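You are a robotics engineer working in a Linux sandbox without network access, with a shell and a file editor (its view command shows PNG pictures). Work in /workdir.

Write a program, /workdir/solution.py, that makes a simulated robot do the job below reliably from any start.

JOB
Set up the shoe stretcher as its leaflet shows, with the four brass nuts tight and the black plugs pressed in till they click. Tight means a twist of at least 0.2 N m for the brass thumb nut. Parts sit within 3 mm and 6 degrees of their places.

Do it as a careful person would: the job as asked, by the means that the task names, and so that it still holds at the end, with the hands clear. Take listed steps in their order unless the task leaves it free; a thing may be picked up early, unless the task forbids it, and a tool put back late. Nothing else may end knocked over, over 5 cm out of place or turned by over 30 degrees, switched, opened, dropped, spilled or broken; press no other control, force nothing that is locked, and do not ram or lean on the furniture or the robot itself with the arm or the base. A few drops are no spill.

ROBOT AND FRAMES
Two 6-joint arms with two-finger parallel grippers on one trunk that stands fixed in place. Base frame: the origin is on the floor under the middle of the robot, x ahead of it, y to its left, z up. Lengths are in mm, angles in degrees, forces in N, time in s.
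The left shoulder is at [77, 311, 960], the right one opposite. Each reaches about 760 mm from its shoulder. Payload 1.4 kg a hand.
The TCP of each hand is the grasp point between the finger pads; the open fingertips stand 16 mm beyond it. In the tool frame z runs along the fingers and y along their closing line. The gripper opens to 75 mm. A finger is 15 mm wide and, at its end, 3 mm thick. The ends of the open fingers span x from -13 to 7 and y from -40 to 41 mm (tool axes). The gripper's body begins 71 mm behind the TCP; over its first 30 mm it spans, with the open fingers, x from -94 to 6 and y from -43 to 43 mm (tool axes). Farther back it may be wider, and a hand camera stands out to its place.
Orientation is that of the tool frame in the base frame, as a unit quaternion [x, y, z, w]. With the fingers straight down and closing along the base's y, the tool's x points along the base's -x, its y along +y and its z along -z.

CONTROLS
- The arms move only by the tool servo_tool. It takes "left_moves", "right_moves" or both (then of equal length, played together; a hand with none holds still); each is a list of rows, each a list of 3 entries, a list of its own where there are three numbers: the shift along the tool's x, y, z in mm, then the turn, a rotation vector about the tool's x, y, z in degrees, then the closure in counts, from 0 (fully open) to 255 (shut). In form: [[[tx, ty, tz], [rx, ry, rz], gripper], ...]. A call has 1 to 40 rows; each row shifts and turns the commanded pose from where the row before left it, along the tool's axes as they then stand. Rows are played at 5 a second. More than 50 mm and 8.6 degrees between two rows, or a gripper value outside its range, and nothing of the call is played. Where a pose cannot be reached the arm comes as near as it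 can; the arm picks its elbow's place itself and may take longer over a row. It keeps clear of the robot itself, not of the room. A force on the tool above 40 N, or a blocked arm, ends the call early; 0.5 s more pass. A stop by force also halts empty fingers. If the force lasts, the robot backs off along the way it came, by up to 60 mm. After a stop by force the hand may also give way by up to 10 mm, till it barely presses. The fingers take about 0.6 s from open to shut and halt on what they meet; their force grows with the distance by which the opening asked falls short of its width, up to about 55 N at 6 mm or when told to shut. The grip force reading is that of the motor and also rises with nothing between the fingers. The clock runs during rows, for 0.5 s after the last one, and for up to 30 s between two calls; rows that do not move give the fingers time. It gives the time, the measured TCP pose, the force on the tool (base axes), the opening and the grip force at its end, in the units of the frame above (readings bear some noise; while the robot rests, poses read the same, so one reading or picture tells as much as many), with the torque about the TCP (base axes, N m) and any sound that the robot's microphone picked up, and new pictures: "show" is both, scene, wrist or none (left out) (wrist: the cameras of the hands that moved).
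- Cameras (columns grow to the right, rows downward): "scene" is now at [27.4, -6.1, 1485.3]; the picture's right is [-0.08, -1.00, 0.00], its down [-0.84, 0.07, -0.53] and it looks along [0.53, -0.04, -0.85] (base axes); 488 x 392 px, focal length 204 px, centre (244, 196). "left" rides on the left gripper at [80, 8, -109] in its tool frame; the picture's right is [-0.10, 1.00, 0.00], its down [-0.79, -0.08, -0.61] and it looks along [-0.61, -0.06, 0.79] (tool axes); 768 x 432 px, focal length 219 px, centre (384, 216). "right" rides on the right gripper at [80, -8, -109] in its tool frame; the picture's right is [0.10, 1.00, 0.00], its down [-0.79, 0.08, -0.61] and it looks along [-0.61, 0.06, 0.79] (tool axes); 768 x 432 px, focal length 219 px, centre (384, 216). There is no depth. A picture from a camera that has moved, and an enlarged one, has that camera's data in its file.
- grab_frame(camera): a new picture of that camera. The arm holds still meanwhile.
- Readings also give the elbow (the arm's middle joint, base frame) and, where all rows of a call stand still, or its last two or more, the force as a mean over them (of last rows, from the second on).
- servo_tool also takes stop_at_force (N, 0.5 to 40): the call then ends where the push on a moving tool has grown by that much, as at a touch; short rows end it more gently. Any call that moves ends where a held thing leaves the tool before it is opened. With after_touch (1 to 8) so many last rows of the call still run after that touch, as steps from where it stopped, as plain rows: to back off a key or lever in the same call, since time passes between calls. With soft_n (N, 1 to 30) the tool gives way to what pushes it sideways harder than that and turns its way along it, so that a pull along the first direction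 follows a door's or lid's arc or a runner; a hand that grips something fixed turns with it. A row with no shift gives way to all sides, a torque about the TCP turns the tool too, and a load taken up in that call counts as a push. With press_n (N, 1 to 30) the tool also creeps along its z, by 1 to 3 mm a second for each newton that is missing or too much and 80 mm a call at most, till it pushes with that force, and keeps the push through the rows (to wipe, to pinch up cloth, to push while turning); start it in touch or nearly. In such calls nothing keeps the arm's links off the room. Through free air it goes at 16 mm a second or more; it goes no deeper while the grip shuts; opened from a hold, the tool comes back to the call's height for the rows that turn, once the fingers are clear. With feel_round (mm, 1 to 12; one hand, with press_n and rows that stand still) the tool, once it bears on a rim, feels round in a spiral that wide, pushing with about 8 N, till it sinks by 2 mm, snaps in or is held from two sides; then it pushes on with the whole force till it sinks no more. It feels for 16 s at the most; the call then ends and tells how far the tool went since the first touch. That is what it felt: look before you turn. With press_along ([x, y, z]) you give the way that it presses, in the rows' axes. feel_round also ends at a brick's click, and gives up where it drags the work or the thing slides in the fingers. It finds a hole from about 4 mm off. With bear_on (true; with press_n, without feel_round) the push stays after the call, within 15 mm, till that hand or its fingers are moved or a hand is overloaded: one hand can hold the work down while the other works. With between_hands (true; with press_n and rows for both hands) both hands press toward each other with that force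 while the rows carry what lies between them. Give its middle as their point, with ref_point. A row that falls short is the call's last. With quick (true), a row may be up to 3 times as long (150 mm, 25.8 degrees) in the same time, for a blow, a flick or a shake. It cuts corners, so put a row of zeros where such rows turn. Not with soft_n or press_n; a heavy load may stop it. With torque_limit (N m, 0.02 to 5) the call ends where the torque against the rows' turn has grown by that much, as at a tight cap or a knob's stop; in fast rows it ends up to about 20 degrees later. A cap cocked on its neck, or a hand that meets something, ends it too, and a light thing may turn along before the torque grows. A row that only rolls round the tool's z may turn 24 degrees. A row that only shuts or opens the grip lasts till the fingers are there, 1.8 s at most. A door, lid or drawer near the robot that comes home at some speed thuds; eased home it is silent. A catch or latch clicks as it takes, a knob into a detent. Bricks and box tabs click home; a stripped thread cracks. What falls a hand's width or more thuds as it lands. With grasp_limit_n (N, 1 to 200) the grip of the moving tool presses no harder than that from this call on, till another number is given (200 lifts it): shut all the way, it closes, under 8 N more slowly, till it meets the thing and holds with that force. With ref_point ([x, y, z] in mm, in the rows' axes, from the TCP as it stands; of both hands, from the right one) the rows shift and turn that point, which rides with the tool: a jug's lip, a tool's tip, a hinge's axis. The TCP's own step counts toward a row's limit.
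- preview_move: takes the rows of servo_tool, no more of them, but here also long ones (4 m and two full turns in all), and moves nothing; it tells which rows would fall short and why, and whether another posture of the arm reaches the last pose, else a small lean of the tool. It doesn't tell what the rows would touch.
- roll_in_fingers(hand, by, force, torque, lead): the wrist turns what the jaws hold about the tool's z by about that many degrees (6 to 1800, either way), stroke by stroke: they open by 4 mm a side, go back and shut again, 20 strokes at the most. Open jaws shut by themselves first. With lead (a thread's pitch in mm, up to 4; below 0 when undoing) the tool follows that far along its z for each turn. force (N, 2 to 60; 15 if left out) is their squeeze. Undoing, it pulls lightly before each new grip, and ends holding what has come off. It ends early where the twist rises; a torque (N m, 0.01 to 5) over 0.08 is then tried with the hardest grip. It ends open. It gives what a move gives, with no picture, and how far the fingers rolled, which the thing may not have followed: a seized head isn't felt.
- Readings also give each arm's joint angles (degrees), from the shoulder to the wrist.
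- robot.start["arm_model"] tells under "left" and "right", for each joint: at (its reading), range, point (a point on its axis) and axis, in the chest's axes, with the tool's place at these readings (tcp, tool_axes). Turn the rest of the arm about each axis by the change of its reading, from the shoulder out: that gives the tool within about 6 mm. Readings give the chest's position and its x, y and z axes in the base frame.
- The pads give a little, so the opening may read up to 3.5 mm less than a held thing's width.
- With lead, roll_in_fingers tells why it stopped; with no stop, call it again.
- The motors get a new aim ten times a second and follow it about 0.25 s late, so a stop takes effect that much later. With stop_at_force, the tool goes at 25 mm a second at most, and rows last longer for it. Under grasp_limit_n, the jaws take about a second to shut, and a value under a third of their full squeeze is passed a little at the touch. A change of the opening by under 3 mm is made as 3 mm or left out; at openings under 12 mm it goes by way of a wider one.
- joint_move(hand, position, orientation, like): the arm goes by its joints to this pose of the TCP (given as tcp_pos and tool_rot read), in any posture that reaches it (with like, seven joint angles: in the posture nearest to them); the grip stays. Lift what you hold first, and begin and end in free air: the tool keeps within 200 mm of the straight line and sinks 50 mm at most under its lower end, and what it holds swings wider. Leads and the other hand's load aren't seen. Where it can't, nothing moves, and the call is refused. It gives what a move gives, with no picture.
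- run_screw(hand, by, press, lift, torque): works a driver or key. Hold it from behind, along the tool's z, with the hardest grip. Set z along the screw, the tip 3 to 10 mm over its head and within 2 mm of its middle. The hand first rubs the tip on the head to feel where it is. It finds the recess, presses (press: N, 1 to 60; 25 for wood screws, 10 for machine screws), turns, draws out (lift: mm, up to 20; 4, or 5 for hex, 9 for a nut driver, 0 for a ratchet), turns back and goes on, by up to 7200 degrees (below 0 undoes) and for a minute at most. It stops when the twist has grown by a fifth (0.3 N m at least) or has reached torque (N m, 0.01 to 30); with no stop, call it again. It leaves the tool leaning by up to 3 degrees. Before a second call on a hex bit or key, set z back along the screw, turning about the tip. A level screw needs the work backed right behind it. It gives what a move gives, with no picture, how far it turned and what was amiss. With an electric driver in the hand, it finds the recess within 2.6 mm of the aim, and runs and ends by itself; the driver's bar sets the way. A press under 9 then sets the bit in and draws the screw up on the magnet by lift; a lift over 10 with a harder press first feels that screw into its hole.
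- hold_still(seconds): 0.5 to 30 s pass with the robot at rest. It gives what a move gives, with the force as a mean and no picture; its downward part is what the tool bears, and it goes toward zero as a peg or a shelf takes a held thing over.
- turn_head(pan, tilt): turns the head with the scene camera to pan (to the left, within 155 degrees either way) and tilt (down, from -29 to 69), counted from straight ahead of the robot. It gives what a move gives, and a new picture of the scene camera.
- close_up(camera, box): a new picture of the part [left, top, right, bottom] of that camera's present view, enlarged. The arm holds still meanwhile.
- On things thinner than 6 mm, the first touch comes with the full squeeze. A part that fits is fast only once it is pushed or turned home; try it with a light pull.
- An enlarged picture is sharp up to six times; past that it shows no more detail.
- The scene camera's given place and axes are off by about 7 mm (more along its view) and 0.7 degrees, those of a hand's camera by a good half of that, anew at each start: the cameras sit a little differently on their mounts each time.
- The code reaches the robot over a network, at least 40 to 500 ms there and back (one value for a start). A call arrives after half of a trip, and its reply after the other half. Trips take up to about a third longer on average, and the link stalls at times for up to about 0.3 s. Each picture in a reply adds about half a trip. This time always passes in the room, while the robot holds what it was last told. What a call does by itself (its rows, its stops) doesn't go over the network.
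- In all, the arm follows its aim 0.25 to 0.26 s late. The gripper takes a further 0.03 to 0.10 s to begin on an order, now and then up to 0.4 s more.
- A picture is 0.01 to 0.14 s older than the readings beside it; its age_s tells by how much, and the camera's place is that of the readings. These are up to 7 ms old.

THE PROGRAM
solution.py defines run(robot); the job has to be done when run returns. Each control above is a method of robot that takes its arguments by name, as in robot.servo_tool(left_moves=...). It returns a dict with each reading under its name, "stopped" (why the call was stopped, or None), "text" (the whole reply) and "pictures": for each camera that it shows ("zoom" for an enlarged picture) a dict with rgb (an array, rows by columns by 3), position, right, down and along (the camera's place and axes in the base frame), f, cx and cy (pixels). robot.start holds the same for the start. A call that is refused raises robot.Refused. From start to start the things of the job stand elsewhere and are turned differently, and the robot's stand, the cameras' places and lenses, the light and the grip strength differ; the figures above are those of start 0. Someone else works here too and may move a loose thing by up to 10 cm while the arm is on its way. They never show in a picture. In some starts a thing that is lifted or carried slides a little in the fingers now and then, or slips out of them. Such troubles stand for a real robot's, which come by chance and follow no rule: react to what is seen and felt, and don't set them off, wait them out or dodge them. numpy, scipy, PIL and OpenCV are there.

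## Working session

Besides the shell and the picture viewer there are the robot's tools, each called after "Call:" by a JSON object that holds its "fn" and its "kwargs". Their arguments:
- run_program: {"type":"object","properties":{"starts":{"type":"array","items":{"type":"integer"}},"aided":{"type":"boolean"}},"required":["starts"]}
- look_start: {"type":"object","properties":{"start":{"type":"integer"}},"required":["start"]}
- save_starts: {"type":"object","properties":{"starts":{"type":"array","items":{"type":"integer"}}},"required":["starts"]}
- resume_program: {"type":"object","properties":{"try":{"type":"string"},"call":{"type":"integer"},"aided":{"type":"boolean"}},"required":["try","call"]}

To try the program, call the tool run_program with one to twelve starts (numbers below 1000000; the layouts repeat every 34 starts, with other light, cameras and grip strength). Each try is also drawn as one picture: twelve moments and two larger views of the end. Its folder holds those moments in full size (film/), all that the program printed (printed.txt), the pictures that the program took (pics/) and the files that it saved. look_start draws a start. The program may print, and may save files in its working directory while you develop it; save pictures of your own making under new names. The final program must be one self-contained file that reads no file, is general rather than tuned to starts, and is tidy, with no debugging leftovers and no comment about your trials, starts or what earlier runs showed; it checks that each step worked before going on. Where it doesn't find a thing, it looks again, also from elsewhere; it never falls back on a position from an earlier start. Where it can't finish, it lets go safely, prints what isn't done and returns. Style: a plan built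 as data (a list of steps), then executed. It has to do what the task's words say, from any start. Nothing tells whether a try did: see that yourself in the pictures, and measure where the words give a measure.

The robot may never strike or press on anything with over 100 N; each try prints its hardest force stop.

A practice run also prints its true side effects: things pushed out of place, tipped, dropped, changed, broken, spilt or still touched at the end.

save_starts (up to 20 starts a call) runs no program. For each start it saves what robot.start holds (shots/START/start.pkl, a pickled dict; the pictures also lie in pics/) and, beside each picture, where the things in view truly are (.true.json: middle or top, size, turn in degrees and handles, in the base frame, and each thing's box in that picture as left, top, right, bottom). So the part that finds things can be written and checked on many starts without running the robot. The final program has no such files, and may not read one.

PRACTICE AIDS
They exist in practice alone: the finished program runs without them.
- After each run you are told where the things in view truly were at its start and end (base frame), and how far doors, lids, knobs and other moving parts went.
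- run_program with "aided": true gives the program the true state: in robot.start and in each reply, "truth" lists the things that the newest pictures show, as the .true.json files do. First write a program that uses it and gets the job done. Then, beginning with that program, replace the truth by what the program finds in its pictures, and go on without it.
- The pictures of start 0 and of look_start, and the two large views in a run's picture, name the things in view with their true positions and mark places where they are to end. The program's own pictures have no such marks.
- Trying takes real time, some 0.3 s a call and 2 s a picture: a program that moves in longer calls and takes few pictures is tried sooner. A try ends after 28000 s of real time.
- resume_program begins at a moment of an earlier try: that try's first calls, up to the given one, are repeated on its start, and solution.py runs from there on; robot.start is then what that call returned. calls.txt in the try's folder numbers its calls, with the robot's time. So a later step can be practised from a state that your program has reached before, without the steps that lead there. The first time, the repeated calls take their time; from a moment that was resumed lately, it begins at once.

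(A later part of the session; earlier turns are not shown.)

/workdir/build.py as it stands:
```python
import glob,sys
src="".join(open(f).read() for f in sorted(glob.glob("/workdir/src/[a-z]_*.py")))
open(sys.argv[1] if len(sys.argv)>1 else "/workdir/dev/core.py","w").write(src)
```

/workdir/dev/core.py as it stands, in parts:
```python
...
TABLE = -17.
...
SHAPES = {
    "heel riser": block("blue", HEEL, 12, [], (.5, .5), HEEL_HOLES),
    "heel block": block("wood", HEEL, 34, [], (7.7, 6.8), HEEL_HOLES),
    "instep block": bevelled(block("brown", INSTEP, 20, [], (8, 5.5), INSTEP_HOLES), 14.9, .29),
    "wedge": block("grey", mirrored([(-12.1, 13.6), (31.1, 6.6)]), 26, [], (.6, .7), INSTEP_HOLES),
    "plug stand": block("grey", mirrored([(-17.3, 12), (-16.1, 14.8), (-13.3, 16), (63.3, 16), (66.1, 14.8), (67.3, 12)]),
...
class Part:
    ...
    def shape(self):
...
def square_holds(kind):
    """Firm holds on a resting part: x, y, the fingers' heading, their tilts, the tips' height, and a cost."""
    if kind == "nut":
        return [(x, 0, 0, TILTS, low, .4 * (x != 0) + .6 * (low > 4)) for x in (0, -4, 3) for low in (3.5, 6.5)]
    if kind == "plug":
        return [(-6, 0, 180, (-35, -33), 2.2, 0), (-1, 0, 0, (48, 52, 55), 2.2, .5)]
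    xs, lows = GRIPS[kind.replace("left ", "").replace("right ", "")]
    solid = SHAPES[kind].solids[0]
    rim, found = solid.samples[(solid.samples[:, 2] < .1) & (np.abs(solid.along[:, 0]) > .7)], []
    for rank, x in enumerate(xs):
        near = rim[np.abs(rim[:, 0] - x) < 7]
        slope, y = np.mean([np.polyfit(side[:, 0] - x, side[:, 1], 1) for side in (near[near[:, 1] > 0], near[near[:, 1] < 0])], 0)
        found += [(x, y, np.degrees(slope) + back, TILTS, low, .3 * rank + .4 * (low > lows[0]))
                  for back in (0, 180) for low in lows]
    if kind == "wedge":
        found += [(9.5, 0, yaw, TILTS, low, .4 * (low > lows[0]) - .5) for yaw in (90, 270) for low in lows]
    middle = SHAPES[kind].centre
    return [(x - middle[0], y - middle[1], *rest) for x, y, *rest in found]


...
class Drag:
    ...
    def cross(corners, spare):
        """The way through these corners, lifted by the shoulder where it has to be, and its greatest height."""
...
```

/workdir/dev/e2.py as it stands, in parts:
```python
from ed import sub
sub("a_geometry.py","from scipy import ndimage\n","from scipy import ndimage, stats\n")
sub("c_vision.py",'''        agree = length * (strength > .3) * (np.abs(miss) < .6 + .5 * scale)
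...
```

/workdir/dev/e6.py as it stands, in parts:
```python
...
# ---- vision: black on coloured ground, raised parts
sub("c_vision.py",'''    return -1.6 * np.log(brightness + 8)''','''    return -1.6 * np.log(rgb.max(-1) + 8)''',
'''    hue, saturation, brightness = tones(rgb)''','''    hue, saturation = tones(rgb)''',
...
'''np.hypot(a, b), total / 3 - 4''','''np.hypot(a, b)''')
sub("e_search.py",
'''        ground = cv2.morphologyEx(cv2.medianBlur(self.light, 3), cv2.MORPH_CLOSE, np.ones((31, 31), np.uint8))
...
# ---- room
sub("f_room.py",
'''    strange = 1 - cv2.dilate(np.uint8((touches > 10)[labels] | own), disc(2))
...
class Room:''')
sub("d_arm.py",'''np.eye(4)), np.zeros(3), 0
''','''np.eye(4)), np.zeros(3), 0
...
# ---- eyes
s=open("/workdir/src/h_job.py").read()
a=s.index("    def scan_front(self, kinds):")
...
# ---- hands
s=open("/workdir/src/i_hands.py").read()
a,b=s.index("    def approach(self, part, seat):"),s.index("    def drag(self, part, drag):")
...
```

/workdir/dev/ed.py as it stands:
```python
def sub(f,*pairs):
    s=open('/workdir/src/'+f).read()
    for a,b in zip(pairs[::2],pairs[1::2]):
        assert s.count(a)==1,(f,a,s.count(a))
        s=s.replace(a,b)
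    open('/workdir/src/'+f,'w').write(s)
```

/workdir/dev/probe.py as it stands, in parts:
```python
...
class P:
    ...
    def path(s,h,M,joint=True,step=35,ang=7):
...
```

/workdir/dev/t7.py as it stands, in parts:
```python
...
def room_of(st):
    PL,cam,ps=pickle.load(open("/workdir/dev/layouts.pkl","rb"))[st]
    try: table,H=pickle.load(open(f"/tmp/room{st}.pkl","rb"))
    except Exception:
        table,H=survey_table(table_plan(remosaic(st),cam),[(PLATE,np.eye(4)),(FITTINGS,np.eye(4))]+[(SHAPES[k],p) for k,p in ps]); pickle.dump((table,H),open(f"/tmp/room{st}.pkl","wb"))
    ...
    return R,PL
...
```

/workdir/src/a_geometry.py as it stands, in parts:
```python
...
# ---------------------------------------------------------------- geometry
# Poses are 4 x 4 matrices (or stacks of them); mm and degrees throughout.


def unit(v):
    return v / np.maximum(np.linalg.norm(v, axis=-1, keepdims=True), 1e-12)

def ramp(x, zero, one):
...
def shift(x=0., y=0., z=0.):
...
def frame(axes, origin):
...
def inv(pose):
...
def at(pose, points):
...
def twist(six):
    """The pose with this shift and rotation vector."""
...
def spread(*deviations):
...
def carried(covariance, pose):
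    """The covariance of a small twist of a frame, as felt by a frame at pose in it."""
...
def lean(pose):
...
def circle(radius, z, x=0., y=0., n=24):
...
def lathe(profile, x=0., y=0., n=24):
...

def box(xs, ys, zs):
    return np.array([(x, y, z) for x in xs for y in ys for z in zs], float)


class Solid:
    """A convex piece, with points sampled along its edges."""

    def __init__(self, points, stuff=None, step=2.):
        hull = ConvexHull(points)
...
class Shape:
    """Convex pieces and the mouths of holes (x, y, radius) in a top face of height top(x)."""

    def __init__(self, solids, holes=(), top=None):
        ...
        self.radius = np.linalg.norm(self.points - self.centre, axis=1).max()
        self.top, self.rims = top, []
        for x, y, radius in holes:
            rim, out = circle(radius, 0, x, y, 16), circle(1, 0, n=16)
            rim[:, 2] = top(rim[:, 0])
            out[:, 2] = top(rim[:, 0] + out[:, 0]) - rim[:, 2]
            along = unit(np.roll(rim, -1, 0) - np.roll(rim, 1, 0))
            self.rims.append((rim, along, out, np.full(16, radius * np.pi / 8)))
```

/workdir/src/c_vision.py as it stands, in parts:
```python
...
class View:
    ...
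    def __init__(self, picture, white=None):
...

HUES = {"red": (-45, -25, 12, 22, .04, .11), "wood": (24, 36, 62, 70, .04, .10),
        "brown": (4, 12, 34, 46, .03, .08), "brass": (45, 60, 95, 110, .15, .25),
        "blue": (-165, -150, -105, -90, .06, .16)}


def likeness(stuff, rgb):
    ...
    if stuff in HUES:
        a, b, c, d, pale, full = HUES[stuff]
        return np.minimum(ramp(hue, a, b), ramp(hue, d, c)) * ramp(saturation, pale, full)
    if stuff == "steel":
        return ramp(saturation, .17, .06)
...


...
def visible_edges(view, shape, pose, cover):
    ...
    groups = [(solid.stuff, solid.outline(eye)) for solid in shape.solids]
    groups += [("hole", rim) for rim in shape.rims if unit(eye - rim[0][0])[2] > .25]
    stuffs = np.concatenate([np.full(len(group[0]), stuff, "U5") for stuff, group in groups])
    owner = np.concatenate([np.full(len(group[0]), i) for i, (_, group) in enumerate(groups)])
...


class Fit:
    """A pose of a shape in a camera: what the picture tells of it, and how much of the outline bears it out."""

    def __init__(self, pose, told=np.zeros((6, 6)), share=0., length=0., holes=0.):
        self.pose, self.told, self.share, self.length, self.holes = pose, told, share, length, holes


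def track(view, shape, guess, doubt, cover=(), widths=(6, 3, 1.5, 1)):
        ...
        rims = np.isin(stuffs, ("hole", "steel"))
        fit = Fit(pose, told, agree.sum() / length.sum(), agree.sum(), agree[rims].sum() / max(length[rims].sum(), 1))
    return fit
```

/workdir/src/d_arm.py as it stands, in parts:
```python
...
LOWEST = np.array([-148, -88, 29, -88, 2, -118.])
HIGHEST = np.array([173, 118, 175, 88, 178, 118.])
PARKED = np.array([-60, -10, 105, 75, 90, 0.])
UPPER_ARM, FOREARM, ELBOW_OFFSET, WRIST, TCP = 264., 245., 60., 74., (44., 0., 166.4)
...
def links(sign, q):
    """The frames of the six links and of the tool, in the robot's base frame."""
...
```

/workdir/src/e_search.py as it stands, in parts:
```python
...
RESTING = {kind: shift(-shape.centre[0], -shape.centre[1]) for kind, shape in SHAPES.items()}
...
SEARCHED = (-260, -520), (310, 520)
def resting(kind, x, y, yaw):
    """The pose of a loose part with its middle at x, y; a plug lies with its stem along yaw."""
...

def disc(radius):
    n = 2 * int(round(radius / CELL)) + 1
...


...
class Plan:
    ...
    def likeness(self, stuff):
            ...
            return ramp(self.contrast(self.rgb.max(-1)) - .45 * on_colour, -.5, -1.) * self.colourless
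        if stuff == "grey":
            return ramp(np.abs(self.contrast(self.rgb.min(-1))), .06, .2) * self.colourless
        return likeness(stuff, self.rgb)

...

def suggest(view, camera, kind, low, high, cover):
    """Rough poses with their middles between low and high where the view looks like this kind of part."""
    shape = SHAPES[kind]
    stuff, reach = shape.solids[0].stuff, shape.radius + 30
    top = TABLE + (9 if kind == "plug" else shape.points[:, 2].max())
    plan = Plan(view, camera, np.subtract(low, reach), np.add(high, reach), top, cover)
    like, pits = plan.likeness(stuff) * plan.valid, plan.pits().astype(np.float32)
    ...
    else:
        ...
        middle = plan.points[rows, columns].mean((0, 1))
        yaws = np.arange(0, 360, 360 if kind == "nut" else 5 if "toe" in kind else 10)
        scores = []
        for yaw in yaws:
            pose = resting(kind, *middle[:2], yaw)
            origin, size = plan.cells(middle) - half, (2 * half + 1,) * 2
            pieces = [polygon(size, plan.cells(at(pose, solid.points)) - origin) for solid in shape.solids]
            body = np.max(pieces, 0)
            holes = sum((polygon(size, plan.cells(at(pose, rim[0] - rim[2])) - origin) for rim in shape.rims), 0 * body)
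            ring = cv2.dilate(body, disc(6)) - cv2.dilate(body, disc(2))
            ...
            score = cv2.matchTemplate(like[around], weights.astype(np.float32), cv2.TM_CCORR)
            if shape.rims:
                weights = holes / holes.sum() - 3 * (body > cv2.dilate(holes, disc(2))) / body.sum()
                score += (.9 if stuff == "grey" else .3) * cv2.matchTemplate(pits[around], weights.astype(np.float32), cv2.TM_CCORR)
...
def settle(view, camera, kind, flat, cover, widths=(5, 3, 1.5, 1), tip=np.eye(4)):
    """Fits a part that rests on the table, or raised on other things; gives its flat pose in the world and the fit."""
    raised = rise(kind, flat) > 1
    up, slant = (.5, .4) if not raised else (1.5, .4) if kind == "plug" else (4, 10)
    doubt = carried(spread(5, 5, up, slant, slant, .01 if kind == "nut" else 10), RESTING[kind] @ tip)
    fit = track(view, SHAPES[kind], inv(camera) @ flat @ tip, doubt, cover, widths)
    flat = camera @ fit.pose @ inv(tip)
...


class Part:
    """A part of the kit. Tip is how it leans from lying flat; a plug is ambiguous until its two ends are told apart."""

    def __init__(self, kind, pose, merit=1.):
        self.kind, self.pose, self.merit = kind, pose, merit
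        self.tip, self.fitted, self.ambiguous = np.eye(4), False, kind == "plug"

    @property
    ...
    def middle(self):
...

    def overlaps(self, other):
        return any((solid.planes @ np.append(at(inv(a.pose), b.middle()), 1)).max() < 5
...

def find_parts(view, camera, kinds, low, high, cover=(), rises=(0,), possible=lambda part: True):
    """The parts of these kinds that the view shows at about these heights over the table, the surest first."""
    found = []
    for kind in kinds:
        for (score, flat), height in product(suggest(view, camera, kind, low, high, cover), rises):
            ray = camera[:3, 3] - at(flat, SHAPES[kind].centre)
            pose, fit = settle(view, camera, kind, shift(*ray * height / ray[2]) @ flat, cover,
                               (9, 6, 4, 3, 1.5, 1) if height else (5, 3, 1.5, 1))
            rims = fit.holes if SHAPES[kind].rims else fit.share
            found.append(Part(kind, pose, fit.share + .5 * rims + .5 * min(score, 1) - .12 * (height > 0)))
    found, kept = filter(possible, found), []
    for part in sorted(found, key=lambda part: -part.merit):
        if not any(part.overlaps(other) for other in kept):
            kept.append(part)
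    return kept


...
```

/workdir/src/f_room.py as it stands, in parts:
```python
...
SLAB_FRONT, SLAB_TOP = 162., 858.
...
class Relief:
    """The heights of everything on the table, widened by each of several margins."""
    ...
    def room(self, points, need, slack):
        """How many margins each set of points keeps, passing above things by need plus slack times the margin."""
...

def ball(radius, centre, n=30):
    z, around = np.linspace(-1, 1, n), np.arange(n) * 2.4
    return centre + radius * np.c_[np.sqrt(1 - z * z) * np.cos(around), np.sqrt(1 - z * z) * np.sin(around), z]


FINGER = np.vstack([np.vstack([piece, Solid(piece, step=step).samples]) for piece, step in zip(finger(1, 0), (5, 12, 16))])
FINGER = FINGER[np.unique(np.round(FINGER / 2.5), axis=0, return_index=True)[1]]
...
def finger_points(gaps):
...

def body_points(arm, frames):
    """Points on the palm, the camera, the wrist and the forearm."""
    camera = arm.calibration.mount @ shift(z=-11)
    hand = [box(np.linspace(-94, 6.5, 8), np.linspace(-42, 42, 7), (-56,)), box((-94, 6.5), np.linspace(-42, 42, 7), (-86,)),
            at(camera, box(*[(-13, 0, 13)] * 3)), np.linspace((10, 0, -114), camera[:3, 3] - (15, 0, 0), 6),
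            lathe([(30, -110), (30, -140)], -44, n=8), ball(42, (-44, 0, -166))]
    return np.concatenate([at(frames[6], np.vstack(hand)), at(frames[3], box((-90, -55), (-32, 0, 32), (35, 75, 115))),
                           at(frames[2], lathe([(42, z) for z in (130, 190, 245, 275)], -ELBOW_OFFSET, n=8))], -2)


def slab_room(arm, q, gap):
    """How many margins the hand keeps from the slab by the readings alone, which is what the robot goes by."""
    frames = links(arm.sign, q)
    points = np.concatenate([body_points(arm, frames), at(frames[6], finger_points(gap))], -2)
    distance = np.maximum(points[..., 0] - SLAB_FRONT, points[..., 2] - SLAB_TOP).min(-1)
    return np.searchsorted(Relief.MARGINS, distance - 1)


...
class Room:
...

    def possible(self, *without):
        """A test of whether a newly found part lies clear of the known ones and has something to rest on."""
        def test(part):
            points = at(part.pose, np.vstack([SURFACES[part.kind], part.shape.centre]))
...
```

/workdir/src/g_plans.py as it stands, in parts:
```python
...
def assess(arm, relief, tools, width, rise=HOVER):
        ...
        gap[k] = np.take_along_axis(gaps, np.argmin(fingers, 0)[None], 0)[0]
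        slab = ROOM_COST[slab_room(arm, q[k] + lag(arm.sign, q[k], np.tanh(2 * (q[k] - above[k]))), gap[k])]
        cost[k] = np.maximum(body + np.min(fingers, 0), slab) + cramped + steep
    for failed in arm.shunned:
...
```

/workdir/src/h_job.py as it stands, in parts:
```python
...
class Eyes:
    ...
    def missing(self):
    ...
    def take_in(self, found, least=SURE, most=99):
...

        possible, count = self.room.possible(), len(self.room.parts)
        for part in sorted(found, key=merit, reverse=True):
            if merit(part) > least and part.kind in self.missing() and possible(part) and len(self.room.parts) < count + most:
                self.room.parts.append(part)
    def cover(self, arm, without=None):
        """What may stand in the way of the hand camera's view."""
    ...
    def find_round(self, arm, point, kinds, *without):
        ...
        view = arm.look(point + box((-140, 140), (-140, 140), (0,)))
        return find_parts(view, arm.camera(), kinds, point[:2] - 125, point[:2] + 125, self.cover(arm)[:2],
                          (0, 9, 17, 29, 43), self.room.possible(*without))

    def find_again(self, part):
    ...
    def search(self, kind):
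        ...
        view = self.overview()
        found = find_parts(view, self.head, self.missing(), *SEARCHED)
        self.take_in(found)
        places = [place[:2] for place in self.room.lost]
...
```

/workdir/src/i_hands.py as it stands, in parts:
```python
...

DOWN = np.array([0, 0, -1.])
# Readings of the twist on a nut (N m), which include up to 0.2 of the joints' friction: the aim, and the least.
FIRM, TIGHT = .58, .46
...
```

```bash
cd /workdir; mkdir -p old; cp -r src old/src_053; cat > /tmp/e1.py <<'E'
import sys; sys.path.insert(0,"/workdir/dev")
from ed import sub
sub("a_geometry.py",
'''def box(xs, ys, zs):
    return np.array([(x, y, z) for x in xs for y in ys for z in zs], float)
''','''def box(xs, ys, zs):
    return np.array([(x, y, z) for x in xs for y in ys for z in zs], float)


def ball(radius, centre, n=30):
    z, around = np.linspace(-1, 1, n), np.arange(n) * 2.4
    return centre + radius * np.c_[np.sqrt(1 - z * z) * np.cos(around), np.sqrt(1 - z * z) * np.sin(around), z]
''',
'''    """Convex pieces and the mouths of holes (x, y, radius) in a top face of height top(x)."""
''','''    """Convex pieces, and holes (x, y, radius) in a top face of height top(x); the wide ones go right through."""
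''',
'''        self.top, self.rims = top, []
        for x, y, radius in holes:
            rim, out = circle(radius, 0, x, y, 16), circle(1, 0, n=16)
            rim[:, 2] = top(rim[:, 0])
            out[:, 2] = top(rim[:, 0] + out[:, 0]) - rim[:, 2]
            along = unit(np.roll(rim, -1, 0) - np.roll(rim, 1, 0))
            self.rims.append((rim, along, out, np.full(16, radius * np.pi / 8)))
''','''        self.top, self.mouths = top, []
        for x, y, radius in holes:
            for up in (1, 0) if radius > 4 else (1,):
                rim, out = circle(radius, 0, x, y, 16), circle(1, 0, n=16)
                rim[:, 2] = up * top(rim[:, 0])
                out[:, 2] = up * top(rim[:, 0] + out[:, 0]) - rim[:, 2]
                along = unit(np.roll(rim, -1, 0) - np.roll(rim, 1, 0))
                self.mouths.append((2 * up - 1, (rim, along, out, np.full(16, radius * np.pi / 8))))

    def rims(self, eye):
        """Points, directions, outward directions and lengths of each hole's rim that faces eye."""
        return [rim for facing, rim in self.mouths if facing * unit(eye - rim[0][0])[2] > .25]
''')
sub("c_vision.py",
'''HUES = {"red": (-45, -25, 12, 22, .04, .11), "wood": (24, 36, 62, 70, .04, .10),
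        "brown": (4, 12, 34, 46, .03, .08), "brass": (45, 60, 95, 110, .15, .25),
        "blue": (-165, -150, -105, -90, .06, .16)}
''','''# Bands of hue with soft ends, and the saturations from which each begins to count and counts in full.
HUES = {"red": [(-45, -25, 12, 22, .04, .11)], "wood": [(24, 36, 62, 70, .04, .10)],
        "brown": [(4, 12, 34, 46, .03, .08)], "blue": [(-165, -150, -105, -90, .06, .16)],
        "brass": [(45, 60, 95, 110, .15, .25), (72, 82, 102, 115, .06, .11)]}
''',
'''        a, b, c, d, pale, full = HUES[stuff]
        return np.minimum(ramp(hue, a, b), ramp(hue, d, c)) * ramp(saturation, pale, full)
''','''        return np.max([np.minimum(ramp(hue, a, b), ramp(hue, d, c)) * ramp(saturation, pale, full)
                       for a, b, c, d, pale, full in HUES[stuff]], 0)
''',
'''    groups += [("hole", rim) for rim in shape.rims if unit(eye - rim[0][0])[2] > .25]
''','''    groups += [("hole", rim) for rim in shape.rims(eye)]
''',
'''    def __init__(self, pose, told=np.zeros((6, 6)), share=0., length=0., holes=0.):''',
'''    def __init__(self, pose, told=np.zeros((6, 6)), share=0., length=0., holes=0.):''',
'''        fit = Fit(pose, told, agree.sum() / length.sum(), agree.sum(), agree[rims].sum() / max(length[rims].sum(), 1))
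''','''        share = agree.sum() / length.sum()
        fit = Fit(pose, told, share, agree.sum(), agree[rims].sum() / length[rims].sum() if rims.any() else share)
''')
sub("d_arm.py","HIGHEST = np.array([173, 118, 175, 88, 178, 118.])","HIGHEST = np.array([173, 118, 165, 88, 178, 118.])")
sub("f_room.py",
'''def ball(radius, centre, n=30):
    z, around = np.linspace(-1, 1, n), np.arange(n) * 2.4
    return centre + radius * np.c_[np.sqrt(1 - z * z) * np.cos(around), np.sqrt(1 - z * z) * np.sin(around), z]


''','',
'''def body_points(arm, frames):
    """Points on the palm, the camera, the wrist and the forearm."""
    camera = arm.calibration.mount @ shift(z=-11)
    hand = [box(np.linspace(-94, 6.5, 8), np.linspace(-42, 42, 7), (-56,)), box((-94, 6.5), np.linspace(-42, 42, 7), (-86,)),
            at(camera, box(*[(-13, 0, 13)] * 3)), np.linspace((10, 0, -114), camera[:3, 3] - (15, 0, 0), 6),
            lathe([(30, -110), (30, -140)], -44, n=8), ball(42, (-44, 0, -166))]
    return np.concatenate([at(frames[6], np.vstack(hand)), at(frames[3], box((-90, -55), (-32, 0, 32), (35, 75, 115))),
                           at(frames[2], lathe([(42, z) for z in (130, 190, 245, 275)], -ELBOW_OFFSET, n=8))], -2)


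def slab_room(arm, q, gap):
    """How many margins the hand keeps from the slab by the readings alone, which is what the robot goes by."""
    frames = links(arm.sign, q)
    points = np.concatenate([body_points(arm, frames), at(frames[6], finger_points(gap))], -2)
    distance = np.maximum(points[..., 0] - SLAB_FRONT, points[..., 2] - SLAB_TOP).min(-1)
    return np.searchsorted(Relief.MARGINS, distance - 1)
''','''def hand_points(arm):
    """Points on the palm, the camera and the wrist, in the tool's frame."""
    camera = arm.calibration.mount @ shift(z=-11)
    return np.vstack([box(np.linspace(-94, 6.5, 8), np.linspace(-42, 42, 7), (-56,)),
                      box((-94, 6.5), np.linspace(-42, 42, 7), (-86,)),
                      at(camera, box(*[(-13, 0, 13)] * 3)), np.linspace((10, 0, -114), camera[:3, 3] - (15, 0, 0), 6),
                      lathe([(30, -110), (30, -140)], -44, n=8), ball(42, (-44, 0, -166))])


def body_points(arm, frames):
    """Points on the hand without its fingers, and on the forearm."""
    return np.concatenate([at(frames[6], hand_points(arm)), at(frames[3], box((-90, -55), (-32, 0, 32), (35, 75, 115))),
                           at(frames[2], lathe([(42, z) for z in (130, 190, 245, 275)], -ELBOW_OFFSET, n=8))], -2)


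def own_room(arm, q, gap):
    """How many margins the hand keeps from the slab and the shoulder by the readings alone, which the robot goes by."""
    frames = links(arm.sign, q)
    x, _, z = np.moveaxis(np.concatenate([body_points(arm, frames), at(frames[6], finger_points(gap))], -2), -1, 0)
    hand = at(inv(frames[0]) @ frames[6], hand_points(arm))
    shoulder = np.maximum(np.hypot(hand[..., 0], hand[..., 1]) - 60, hand[..., 2] - 70).min(-1)
    return np.searchsorted(Relief.MARGINS, np.minimum(np.maximum(x - SLAB_FRONT, z - SLAB_TOP).min(-1), shoulder) - 1)
''')
E
python3 /tmp/e1.py; sed -i 's/slab_room/own_room/g; s/slab = ROOM_COST/own = ROOM_COST/; s/np.min(fingers, 0), slab)/np.min(fingers, 0), own)/' src/g_plans.py; grep -n "own" src/g_plans.py | head; ls runs/053_start12/ runs/053_start12/ck; grep -n "TROUBLE\|CHECKPOINT" runs/053_start12/notes.txt | head -30
```

```text
83:    """The turns about its own axis that leave a part as it is, as far as a grasp goes."""
88:    """What it costs to come straight down to each tool pose, and how wide the fingers should be there."""
109:        own = ROOM_COST[own_room(arm, q[k] + lag(arm.sign, q[k], np.tanh(2 * (q[k] - above[k]))), gap[k])]
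110:        cost[k] = np.maximum(body + np.min(fingers, 0), own) + cramped + steep
137:    """The cheapest way of a part to its goal: which hand takes it how, and where it may be set down on the way.
275:    return np.where(within(q, 1), np.minimum(relief.room(points, 3, 1), own_room(arm, q, gap)), -1)
279:    """Joint angles from where the arm stands to end: straight up, low over or round whatever is between, and straight down."""
309:    (up, first), (down, last) = climb(arm.q), climb(end)
310:    ends = np.array([up[-1], down[-1]])
321:                              arm.swing_path(over[-1], down[-1]), down[:-1][::2][::-1]])
runs/053_start12/:
calls.txt
ck
film
film.png
log.pkl
notes.txt
ov
pics
printed.txt
solution.py

runs/053_start12/ck:
s0.pkl
s1.pkl
s2.pkl
s3.pkl
s4.pkl
s5.pkl
s6.pkl
s7.pkl
s8.pkl
s9.pkl
2:10 CHECKPOINT s0
12:27 CHECKPOINT s1
22:45 CHECKPOINT s2
24:45 CHECKPOINT s3
41:66 CHECKPOINT s4
69:101 CHECKPOINT s5
86:121 CHECKPOINT s6
120:170 CHECKPOINT s7
129:183 TROUBLE fit the inner toe half (left stretcher) stopped in row 5 (left hand): the held thing left the tool; the commanded pose is now the measured one
140:232 TROUBLE fit the inner toe half (left stretcher) stopped in row 5 (left hand): the held thing left the tool; the commanded pose is now the measured one
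156:290 CHECKPOINT s8
172:310 CHECKPOINT s9
182:323 TROUBLE fit the outer toe half (left stretcher) stopped in row 10 (left hand): the held thing left the tool; the commanded pose is now the measured one
188:367 TROUBLE fit the outer toe half (left stretcher) the left outer toe is not where it was
194:410 TROUBLE fit the outer toe half (left stretcher) the left outer toe is not where it was
200:453 TROUBLE fit the outer toe half (left stretcher) the left outer toe is not where it was
206:496 TROUBLE fit the outer toe half (left stretcher) the left outer toe is not where it was
212:539 TROUBLE fit the outer toe half (left stretcher) the left outer toe is not where it was
218:582 TROUBLE fit the outer toe half (left stretcher) the left outer toe is not where it was
262:676 TROUBLE fit the outer toe half (left stretcher) the left outer toe is not where it was
268:719 TROUBLE fit the outer toe half (left stretcher) the left outer toe is not where it was
274:762 TROUBLE fit the outer toe half (left stretcher) the left outer toe is not where it was
280:805 TROUBLE fit the outer toe half (left stretcher) the left outer toe is not where it was
286:851 TROUBLE fit the outer toe half (left stretcher) the left outer toe is not where it was
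```

```bash
cd /workdir; sed -i 's/hand\[..., 1\]) - 60, hand/hand[..., 1]) - 62, hand/' src/f_room.py; cat > /tmp/e2.py <<'E'
import sys; sys.path.insert(0,"/workdir/dev")
from ed import sub
sub("e_search.py",
'''def disc(radius):''','''DOWNS = ball(1, 0, 1200)
NEARBY = np.argsort(-DOWNS @ DOWNS.T)[:, :20]


def leaning(kind, downs):
    """The poses of a part with these directions of its own pointing down, over the origin and touching z = 0."""
    axes = unit(np.cross(downs, DOWN) + (1e-6, 0, 0)) * np.degrees(np.arccos(downs @ DOWN))[:, None]
    poses = twist(np.c_[0 * downs, axes]) @ shift(*-SHAPES[kind].centre)
    return shift(z=-at(poses, SHAPES[kind].points)[..., 2].min(-1)) @ poses


class Lies:
    """What becomes of a part that is let go with each of DOWNS, in its own frame, pointing down.

    Its middle sinks by drop, and it may end so many quarter turns from lying properly. Tips are its wrong ways of lying."""

    def __init__(self, kind):
        shape = SHAPES[kind]
        grid = box(*np.linspace(shape.points.min(0), shape.points.max(0), 24).T)
        inside = np.any([(np.c_[grid, np.ones(len(grid))] @ solid.planes.T).max(1) < 0 for solid in shape.solids], 0)
        height = (DOWNS @ (shape.points - grid[inside].mean(0)).T).max(1)
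        ends = NEARBY[np.arange(len(DOWNS)), height[NEARBY[:, :9]].argmin(1)]
        for _ in range(6):
            ends = ends[ends]
        upright = np.abs(DOWNS @ DOWN) if kind in ("heel riser", "wedge") else DOWNS @ DOWN
        turns = np.round(np.arccos(upright) / (np.pi / 2)) * (kind != "plug")
        self.drop, self.turns = height - height[ends], turns[ends][NEARBY].mean(1)
        downs = []
        for end in sorted(set(ends[turns[ends] > 0]), key=lambda end: -(ends == end).sum()):
            down = DOWNS[end] if kind != "nut" else np.array([np.hypot(*DOWNS[end, :2]), 0, DOWNS[end, 2]])
            if all(down @ other < .96 for other in downs):
                downs.append(down)
        self.tips = list(inv(RESTING[kind]) @ leaning(kind, np.array(downs))) if downs else []


LIES = {kind: Lies(kind) for kind in SHAPES}


def disc(radius):''',
'''def suggest(view, camera, kind, low, high, cover):
    """Rough poses with their middles between low and high where the view looks like this kind of part."""
    shape = SHAPES[kind]
    stuff, reach = shape.solids[0].stuff, shape.radius + 30
    top = TABLE + (9 if kind == "plug" else shape.points[:, 2].max())
''','''def spins_freely(kind, tip):
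    return kind == "nut" and abs(tip[2, 2]) > .9


def suggest(view, camera, kind, tip, low, high, cover):
    """Rough flat poses with their middles between low and high where the view looks like this part, tipped so."""
    shape = SHAPES[kind]
    stuff, reach = shape.solids[0].stuff, shape.radius + 30
    top = TABLE + (9 if kind == "plug" else at(RESTING[kind] @ tip, shape.points)[:, 2].max())
''',
'''    if stuff == "grey":
        seeds = cv2.dilate(np.uint8((pits > .5)''','''    if stuff == "grey" and tip[2, 2] > .9:
        seeds = cv2.dilate(np.uint8((pits > .5)''',
'''        yaws = np.arange(0, 360, 360 if kind == "nut" else 5 if "toe" in kind else 10)
''','''        yaws = np.arange(0, 360, 360 if spins_freely(kind, tip) else 5 if "toe" in kind else 10)
''',
'''            pose = resting(kind, *middle[:2], yaw)
            origin, size''','''            pose = resting(kind, *middle[:2], yaw) @ tip
            rims = shape.rims(at(inv(pose), plan.eye))
            origin, size''',
'''- origin) for rim in shape.rims), 0 * body)''','''- origin) for rim in rims), 0 * body)''',
'''            if shape.rims:
                weights''','''            if rims:
                weights''',
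'''    up, slant = (.5, .4) if not raised else (1.5, .4) if kind == "plug" else (4, 10)
    doubt = carried(spread(5, 5, up, slant, slant, .01 if kind == "nut" else 10), RESTING[kind] @ tip)
''','''    if kind == "plug":
        up, slant = 1.5 if raised else .5, .4
    else:
        up, slant = (4, 10) if raised else (1, 3) if lean(tip) > 1 else (.5, .4)
    doubt = carried(spread(5, 5, up, slant, slant, .01 if spins_freely(kind, tip) else 10), RESTING[kind] @ tip)
''',
'''    def __init__(self, kind, pose, merit=1.):
        self.kind, self.pose, self.merit = kind, pose, merit
        self.tip, self.fitted, self.ambiguous = np.eye(4), False, kind == "plug"
''','''    def __init__(self, kind, pose, tip=np.eye(4), merit=1.):
        self.kind, self.pose, self.tip, self.merit = kind, pose, tip, merit
        self.fitted, self.ambiguous = False, kind == "plug"
''',
'''    def overlaps(self, other):''','''    def tumbled(self):
        return self.kind != "plug" and lean(self.tip) > 1

    def echoes(self, other, eye):
        """Whether the two could be one and the same thing to a camera at eye."""
        aside = np.linalg.norm(np.cross(unit(self.middle() - eye), other.middle() - eye))
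        return self.shape.solids[0].stuff == other.shape.solids[0].stuff and aside < min(.6 * self.shape.radius, 15)

    def overlaps(self, other):''',
'''def find_parts(view, camera, kinds, low, high, cover=(), rises=(0,), possible=lambda part: True):
    """The parts of these kinds that the view shows at about these heights over the table, the surest first."""
    found = []
    for kind in kinds:
        for (score, flat), height in product(suggest(view, camera, kind, low, high, cover), rises):
            ray = camera[:3, 3] - at(flat, SHAPES[kind].centre)
            pose, fit = settle(view, camera, kind, shift(*ray * height / ray[2]) @ flat, cover,
                               (9, 6, 4, 3, 1.5, 1) if height else (5, 3, 1.5, 1))
            rims = fit.holes if SHAPES[kind].rims else fit.share
            found.append(Part(kind, pose, fit.share + .5 * rims + .5 * min(score, 1) - .12 * (height > 0)))
    found, kept = filter(possible, found), []
    for part in sorted(found, key=lambda part: -part.merit):
        if not any(part.overlaps(other) for other in kept):
            kept.append(part)
    return kept
''','''def find_parts(view, camera, kinds, low, high, cover=(), known=(), supported=None):
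    """The parts of these kinds that the view shows besides the known ones, the surest first.

    They lie flat on the table; or, given a test of whether a part is supported, in any way and on other things too."""
    def new(part, others):
        return not any(part.overlaps(other) or part.echoes(other, camera[:3, 3]) for other in others)

    found, kept = [], []
    for kind in kinds:
        lies = [(np.eye(4), (0, 9, 17, 29, 43) if supported else (0,))]
        lies += [(tip, (0, 17)) for tip in LIES[kind].tips if supported]
        for tip, rises in lies:
            for (score, flat), height in product(suggest(view, camera, kind, tip, low, high, cover), rises):
                ray = camera[:3, 3] - at(flat @ tip, SHAPES[kind].centre)
                flat = shift(*ray * height / ray[2]) @ flat
                if new(Part(kind, flat @ tip), known):
                    widths = (9, 6, 4, 3, 1.5, 1) if height or lean(tip) > 1 else (5, 3, 1.5, 1)
                    flat, fit = settle(view, camera, kind, flat, cover, widths, tip)
                    unusual = .12 * (height > 0) + .1 * (lean(tip) > 1)
                    found.append(Part(kind, flat @ tip, tip, fit.share + .5 * fit.holes + .5 * min(score, 1) - unusual))
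    for part in sorted(filter(supported, found), key=lambda part: -part.merit):
        if new(part, [*known, *kept]):
            kept.append(part)
    return kept
''')
sub("a_geometry.py",'''# Poses are 4 x 4 matrices (or stacks of them); mm and degrees throughout.

''','''# Poses are 4 x 4 matrices (or stacks of them); mm and degrees throughout.

DOWN = np.array([0, 0, -1.])

''')
sub("i_hands.py","DOWN = np.array([0, 0, -1.])\n","")
sub("f_room.py",
'''    def possible(self, *without):
        """A test of whether a newly found part lies clear of the known ones and has something to rest on."""
''','''    def support(self, *without):
        """A test of whether a newly found part lies clear of the known ones and has something to rest on."""
''')
sub("h_job.py",
'''        possible, count = self.room.possible(), len(self.room.parts)
''','''        supported, count = self.room.support(), len(self.room.parts)
''',
'''self.missing() and possible(part) and''','''self.missing() and supported(part) and''',
'''        return find_parts(view, arm.camera(), kinds, point[:2] - 125, point[:2] + 125, self.cover(arm)[:2],
                          (0, 9, 17, 29, 43), self.room.possible(*without))
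''','''        return find_parts(view, arm.camera(), kinds, point[:2] - 125, point[:2] + 125, self.cover(arm)[:2],
                          [part for part in self.room.parts if part not in without], self.room.support(*without))
''',
'''        found = find_parts(view, self.head, self.missing(), *SEARCHED)
''','''        found = find_parts(view, self.head, self.missing(), *SEARCHED, known=self.room.parts)
''')
E
python3 /tmp/e2.py; python3 build.py; cd dev; python3 - <<'E'
import time; t=time.time()
from lab import *
print(time.time()-t)
for k,L in LIES.items():
    print(k,[(inv(RESTING[k]@tip)[:3,:3]@DOWN).round(2).tolist() for tip in L.tips])
E
```

```text
1.3468236923217773
heel riser [[-0.06, 1.0, 0.05], [-0.03, -1.0, -0.01], [1.0, 0.02, 0.02], [-1.0, -0.06, -0.01], [-0.92, -0.4, 0.0]]
heel block [[0.0, -0.0, 1.0], [-0.03, -1.0, -0.01], [-0.06, 1.0, 0.05], [1.0, 0.02, 0.02], [-1.0, -0.06, -0.01], [-0.87, 0.49, -0.0], [-0.92, -0.4, 0.0]]
instep block [[0.0, -0.0, 1.0], [0.11, -0.99, 0.02], [0.07, 1.0, 0.01], [-1.0, -0.06, -0.01], [-0.75, 0.66, 0.02], [0.95, -0.33, 0.0], [-0.73, -0.69, 0.02]]
wedge [[0.15, 0.99, 0.07], [0.19, -0.98, -0.04], [-1.0, 0.02, 0.05], [0.14, 0.78, 0.61], [0.1, -0.75, 0.65], [0.12, -0.74, -0.66], [1.0, 0.02, 0.02], [0.1, 0.7, -0.71]]
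plug stand [[0.0, -0.0, 1.0], [-0.0, -0.99, -0.16], [-0.01, 1.0, -0.04], [-0.01, 0.94, 0.35], [-0.01, -0.79, 0.61], [0.0, -0.83, -0.55], [0.01, 0.74, -0.67], [-0.0, 0.68, 0.73], [1.0, 0.02, 0.02], [-1.0, 0.02, 0.05]]
left inner toe [[0.0, -0.0, 1.0], [-0.15, 0.99, -0.01], [-0.03, -1.0, -0.01]]
right inner toe [[0.0, -0.0, 1.0], [-0.01, 1.0, -0.04], [-0.11, -0.99, 0.04], [-0.11, -0.8, -0.59]]
left outer toe [[0.0, -0.0, 1.0], [-0.16, -0.99, -0.05], [0.07, 1.0, 0.01], [-0.12, -0.81, 0.58]]
right outer toe [[0.0, -0.0, 1.0], [-0.15, 0.99, -0.01], [0.11, -0.99, 0.02], [-0.13, 0.77, 0.62], [-0.1, 0.77, -0.64]]
plug []
nut [[0.0, -0.0, 1.0], [1.0, -0.0, -0.0]]
```

```bash
cd /workdir; python3 - <<'E'
import sys; sys.path.insert(0,"/workdir/dev")
from ed import sub
sub("e_search.py","NEARBY = np.argsort(-DOWNS @ DOWNS.T)[:, :20]","NEARBY = np.argsort(-DOWNS @ DOWNS.T)[:, :24]",
"height[NEARBY[:, :9]].argmin(1)]","height[NEARBY].argmin(1)]")
E
python3 build.py; cd dev; python3 - <<'E'
from lab import *
for k,L in LIES.items():
    print(k,[(inv(RESTING[k]@tip)[:3,:3]@DOWN).round(2).tolist() for tip in L.tips], (L.turns<.1).mean().round(2))
E
```

```text
heel riser [[-0.06, 1.0, 0.05], [-0.03, -1.0, -0.01], [1.0, 0.02, 0.02], [-1.0, -0.06, -0.01]] 0.74
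heel block [[0.0, -0.0, 1.0], [-0.06, 1.0, 0.05], [-0.03, -1.0, -0.01], [1.0, 0.02, 0.02], [-1.0, -0.06, -0.01]] 0.19
instep block [[0.0, -0.0, 1.0], [0.07, 1.0, 0.01], [-1.0, -0.06, -0.01], [0.11, -0.99, 0.02]] 0.28
wedge [[0.15, 0.99, 0.07], [0.19, -0.98, -0.04], [-1.0, 0.02, 0.05], [1.0, 0.02, 0.02]] 0.19
plug stand [[0.0, -0.0, 1.0], [-0.01, 1.0, -0.04], [-0.0, -0.99, -0.16], [0.0, -0.83, -0.55], [1.0, 0.02, 0.02]] 0.21
left inner toe [[0.0, -0.0, 1.0], [-0.15, 0.99, -0.01], [-0.03, -1.0, -0.01]] 0.22
right inner toe [[0.0, -0.0, 1.0], [-0.01, 1.0, -0.04], [-0.11, -0.99, 0.04]] 0.22
left outer toe [[0.0, -0.0, 1.0], [-0.16, -0.99, -0.05], [0.07, 1.0, 0.01]] 0.21
right outer toe [[0.0, -0.0, 1.0], [-0.15, 0.99, -0.01], [0.11, -0.99, 0.02]] 0.21
plug [] 1.0
nut [[0.0, -0.0, 1.0], [1.0, -0.0, -0.01]] 0.29
```

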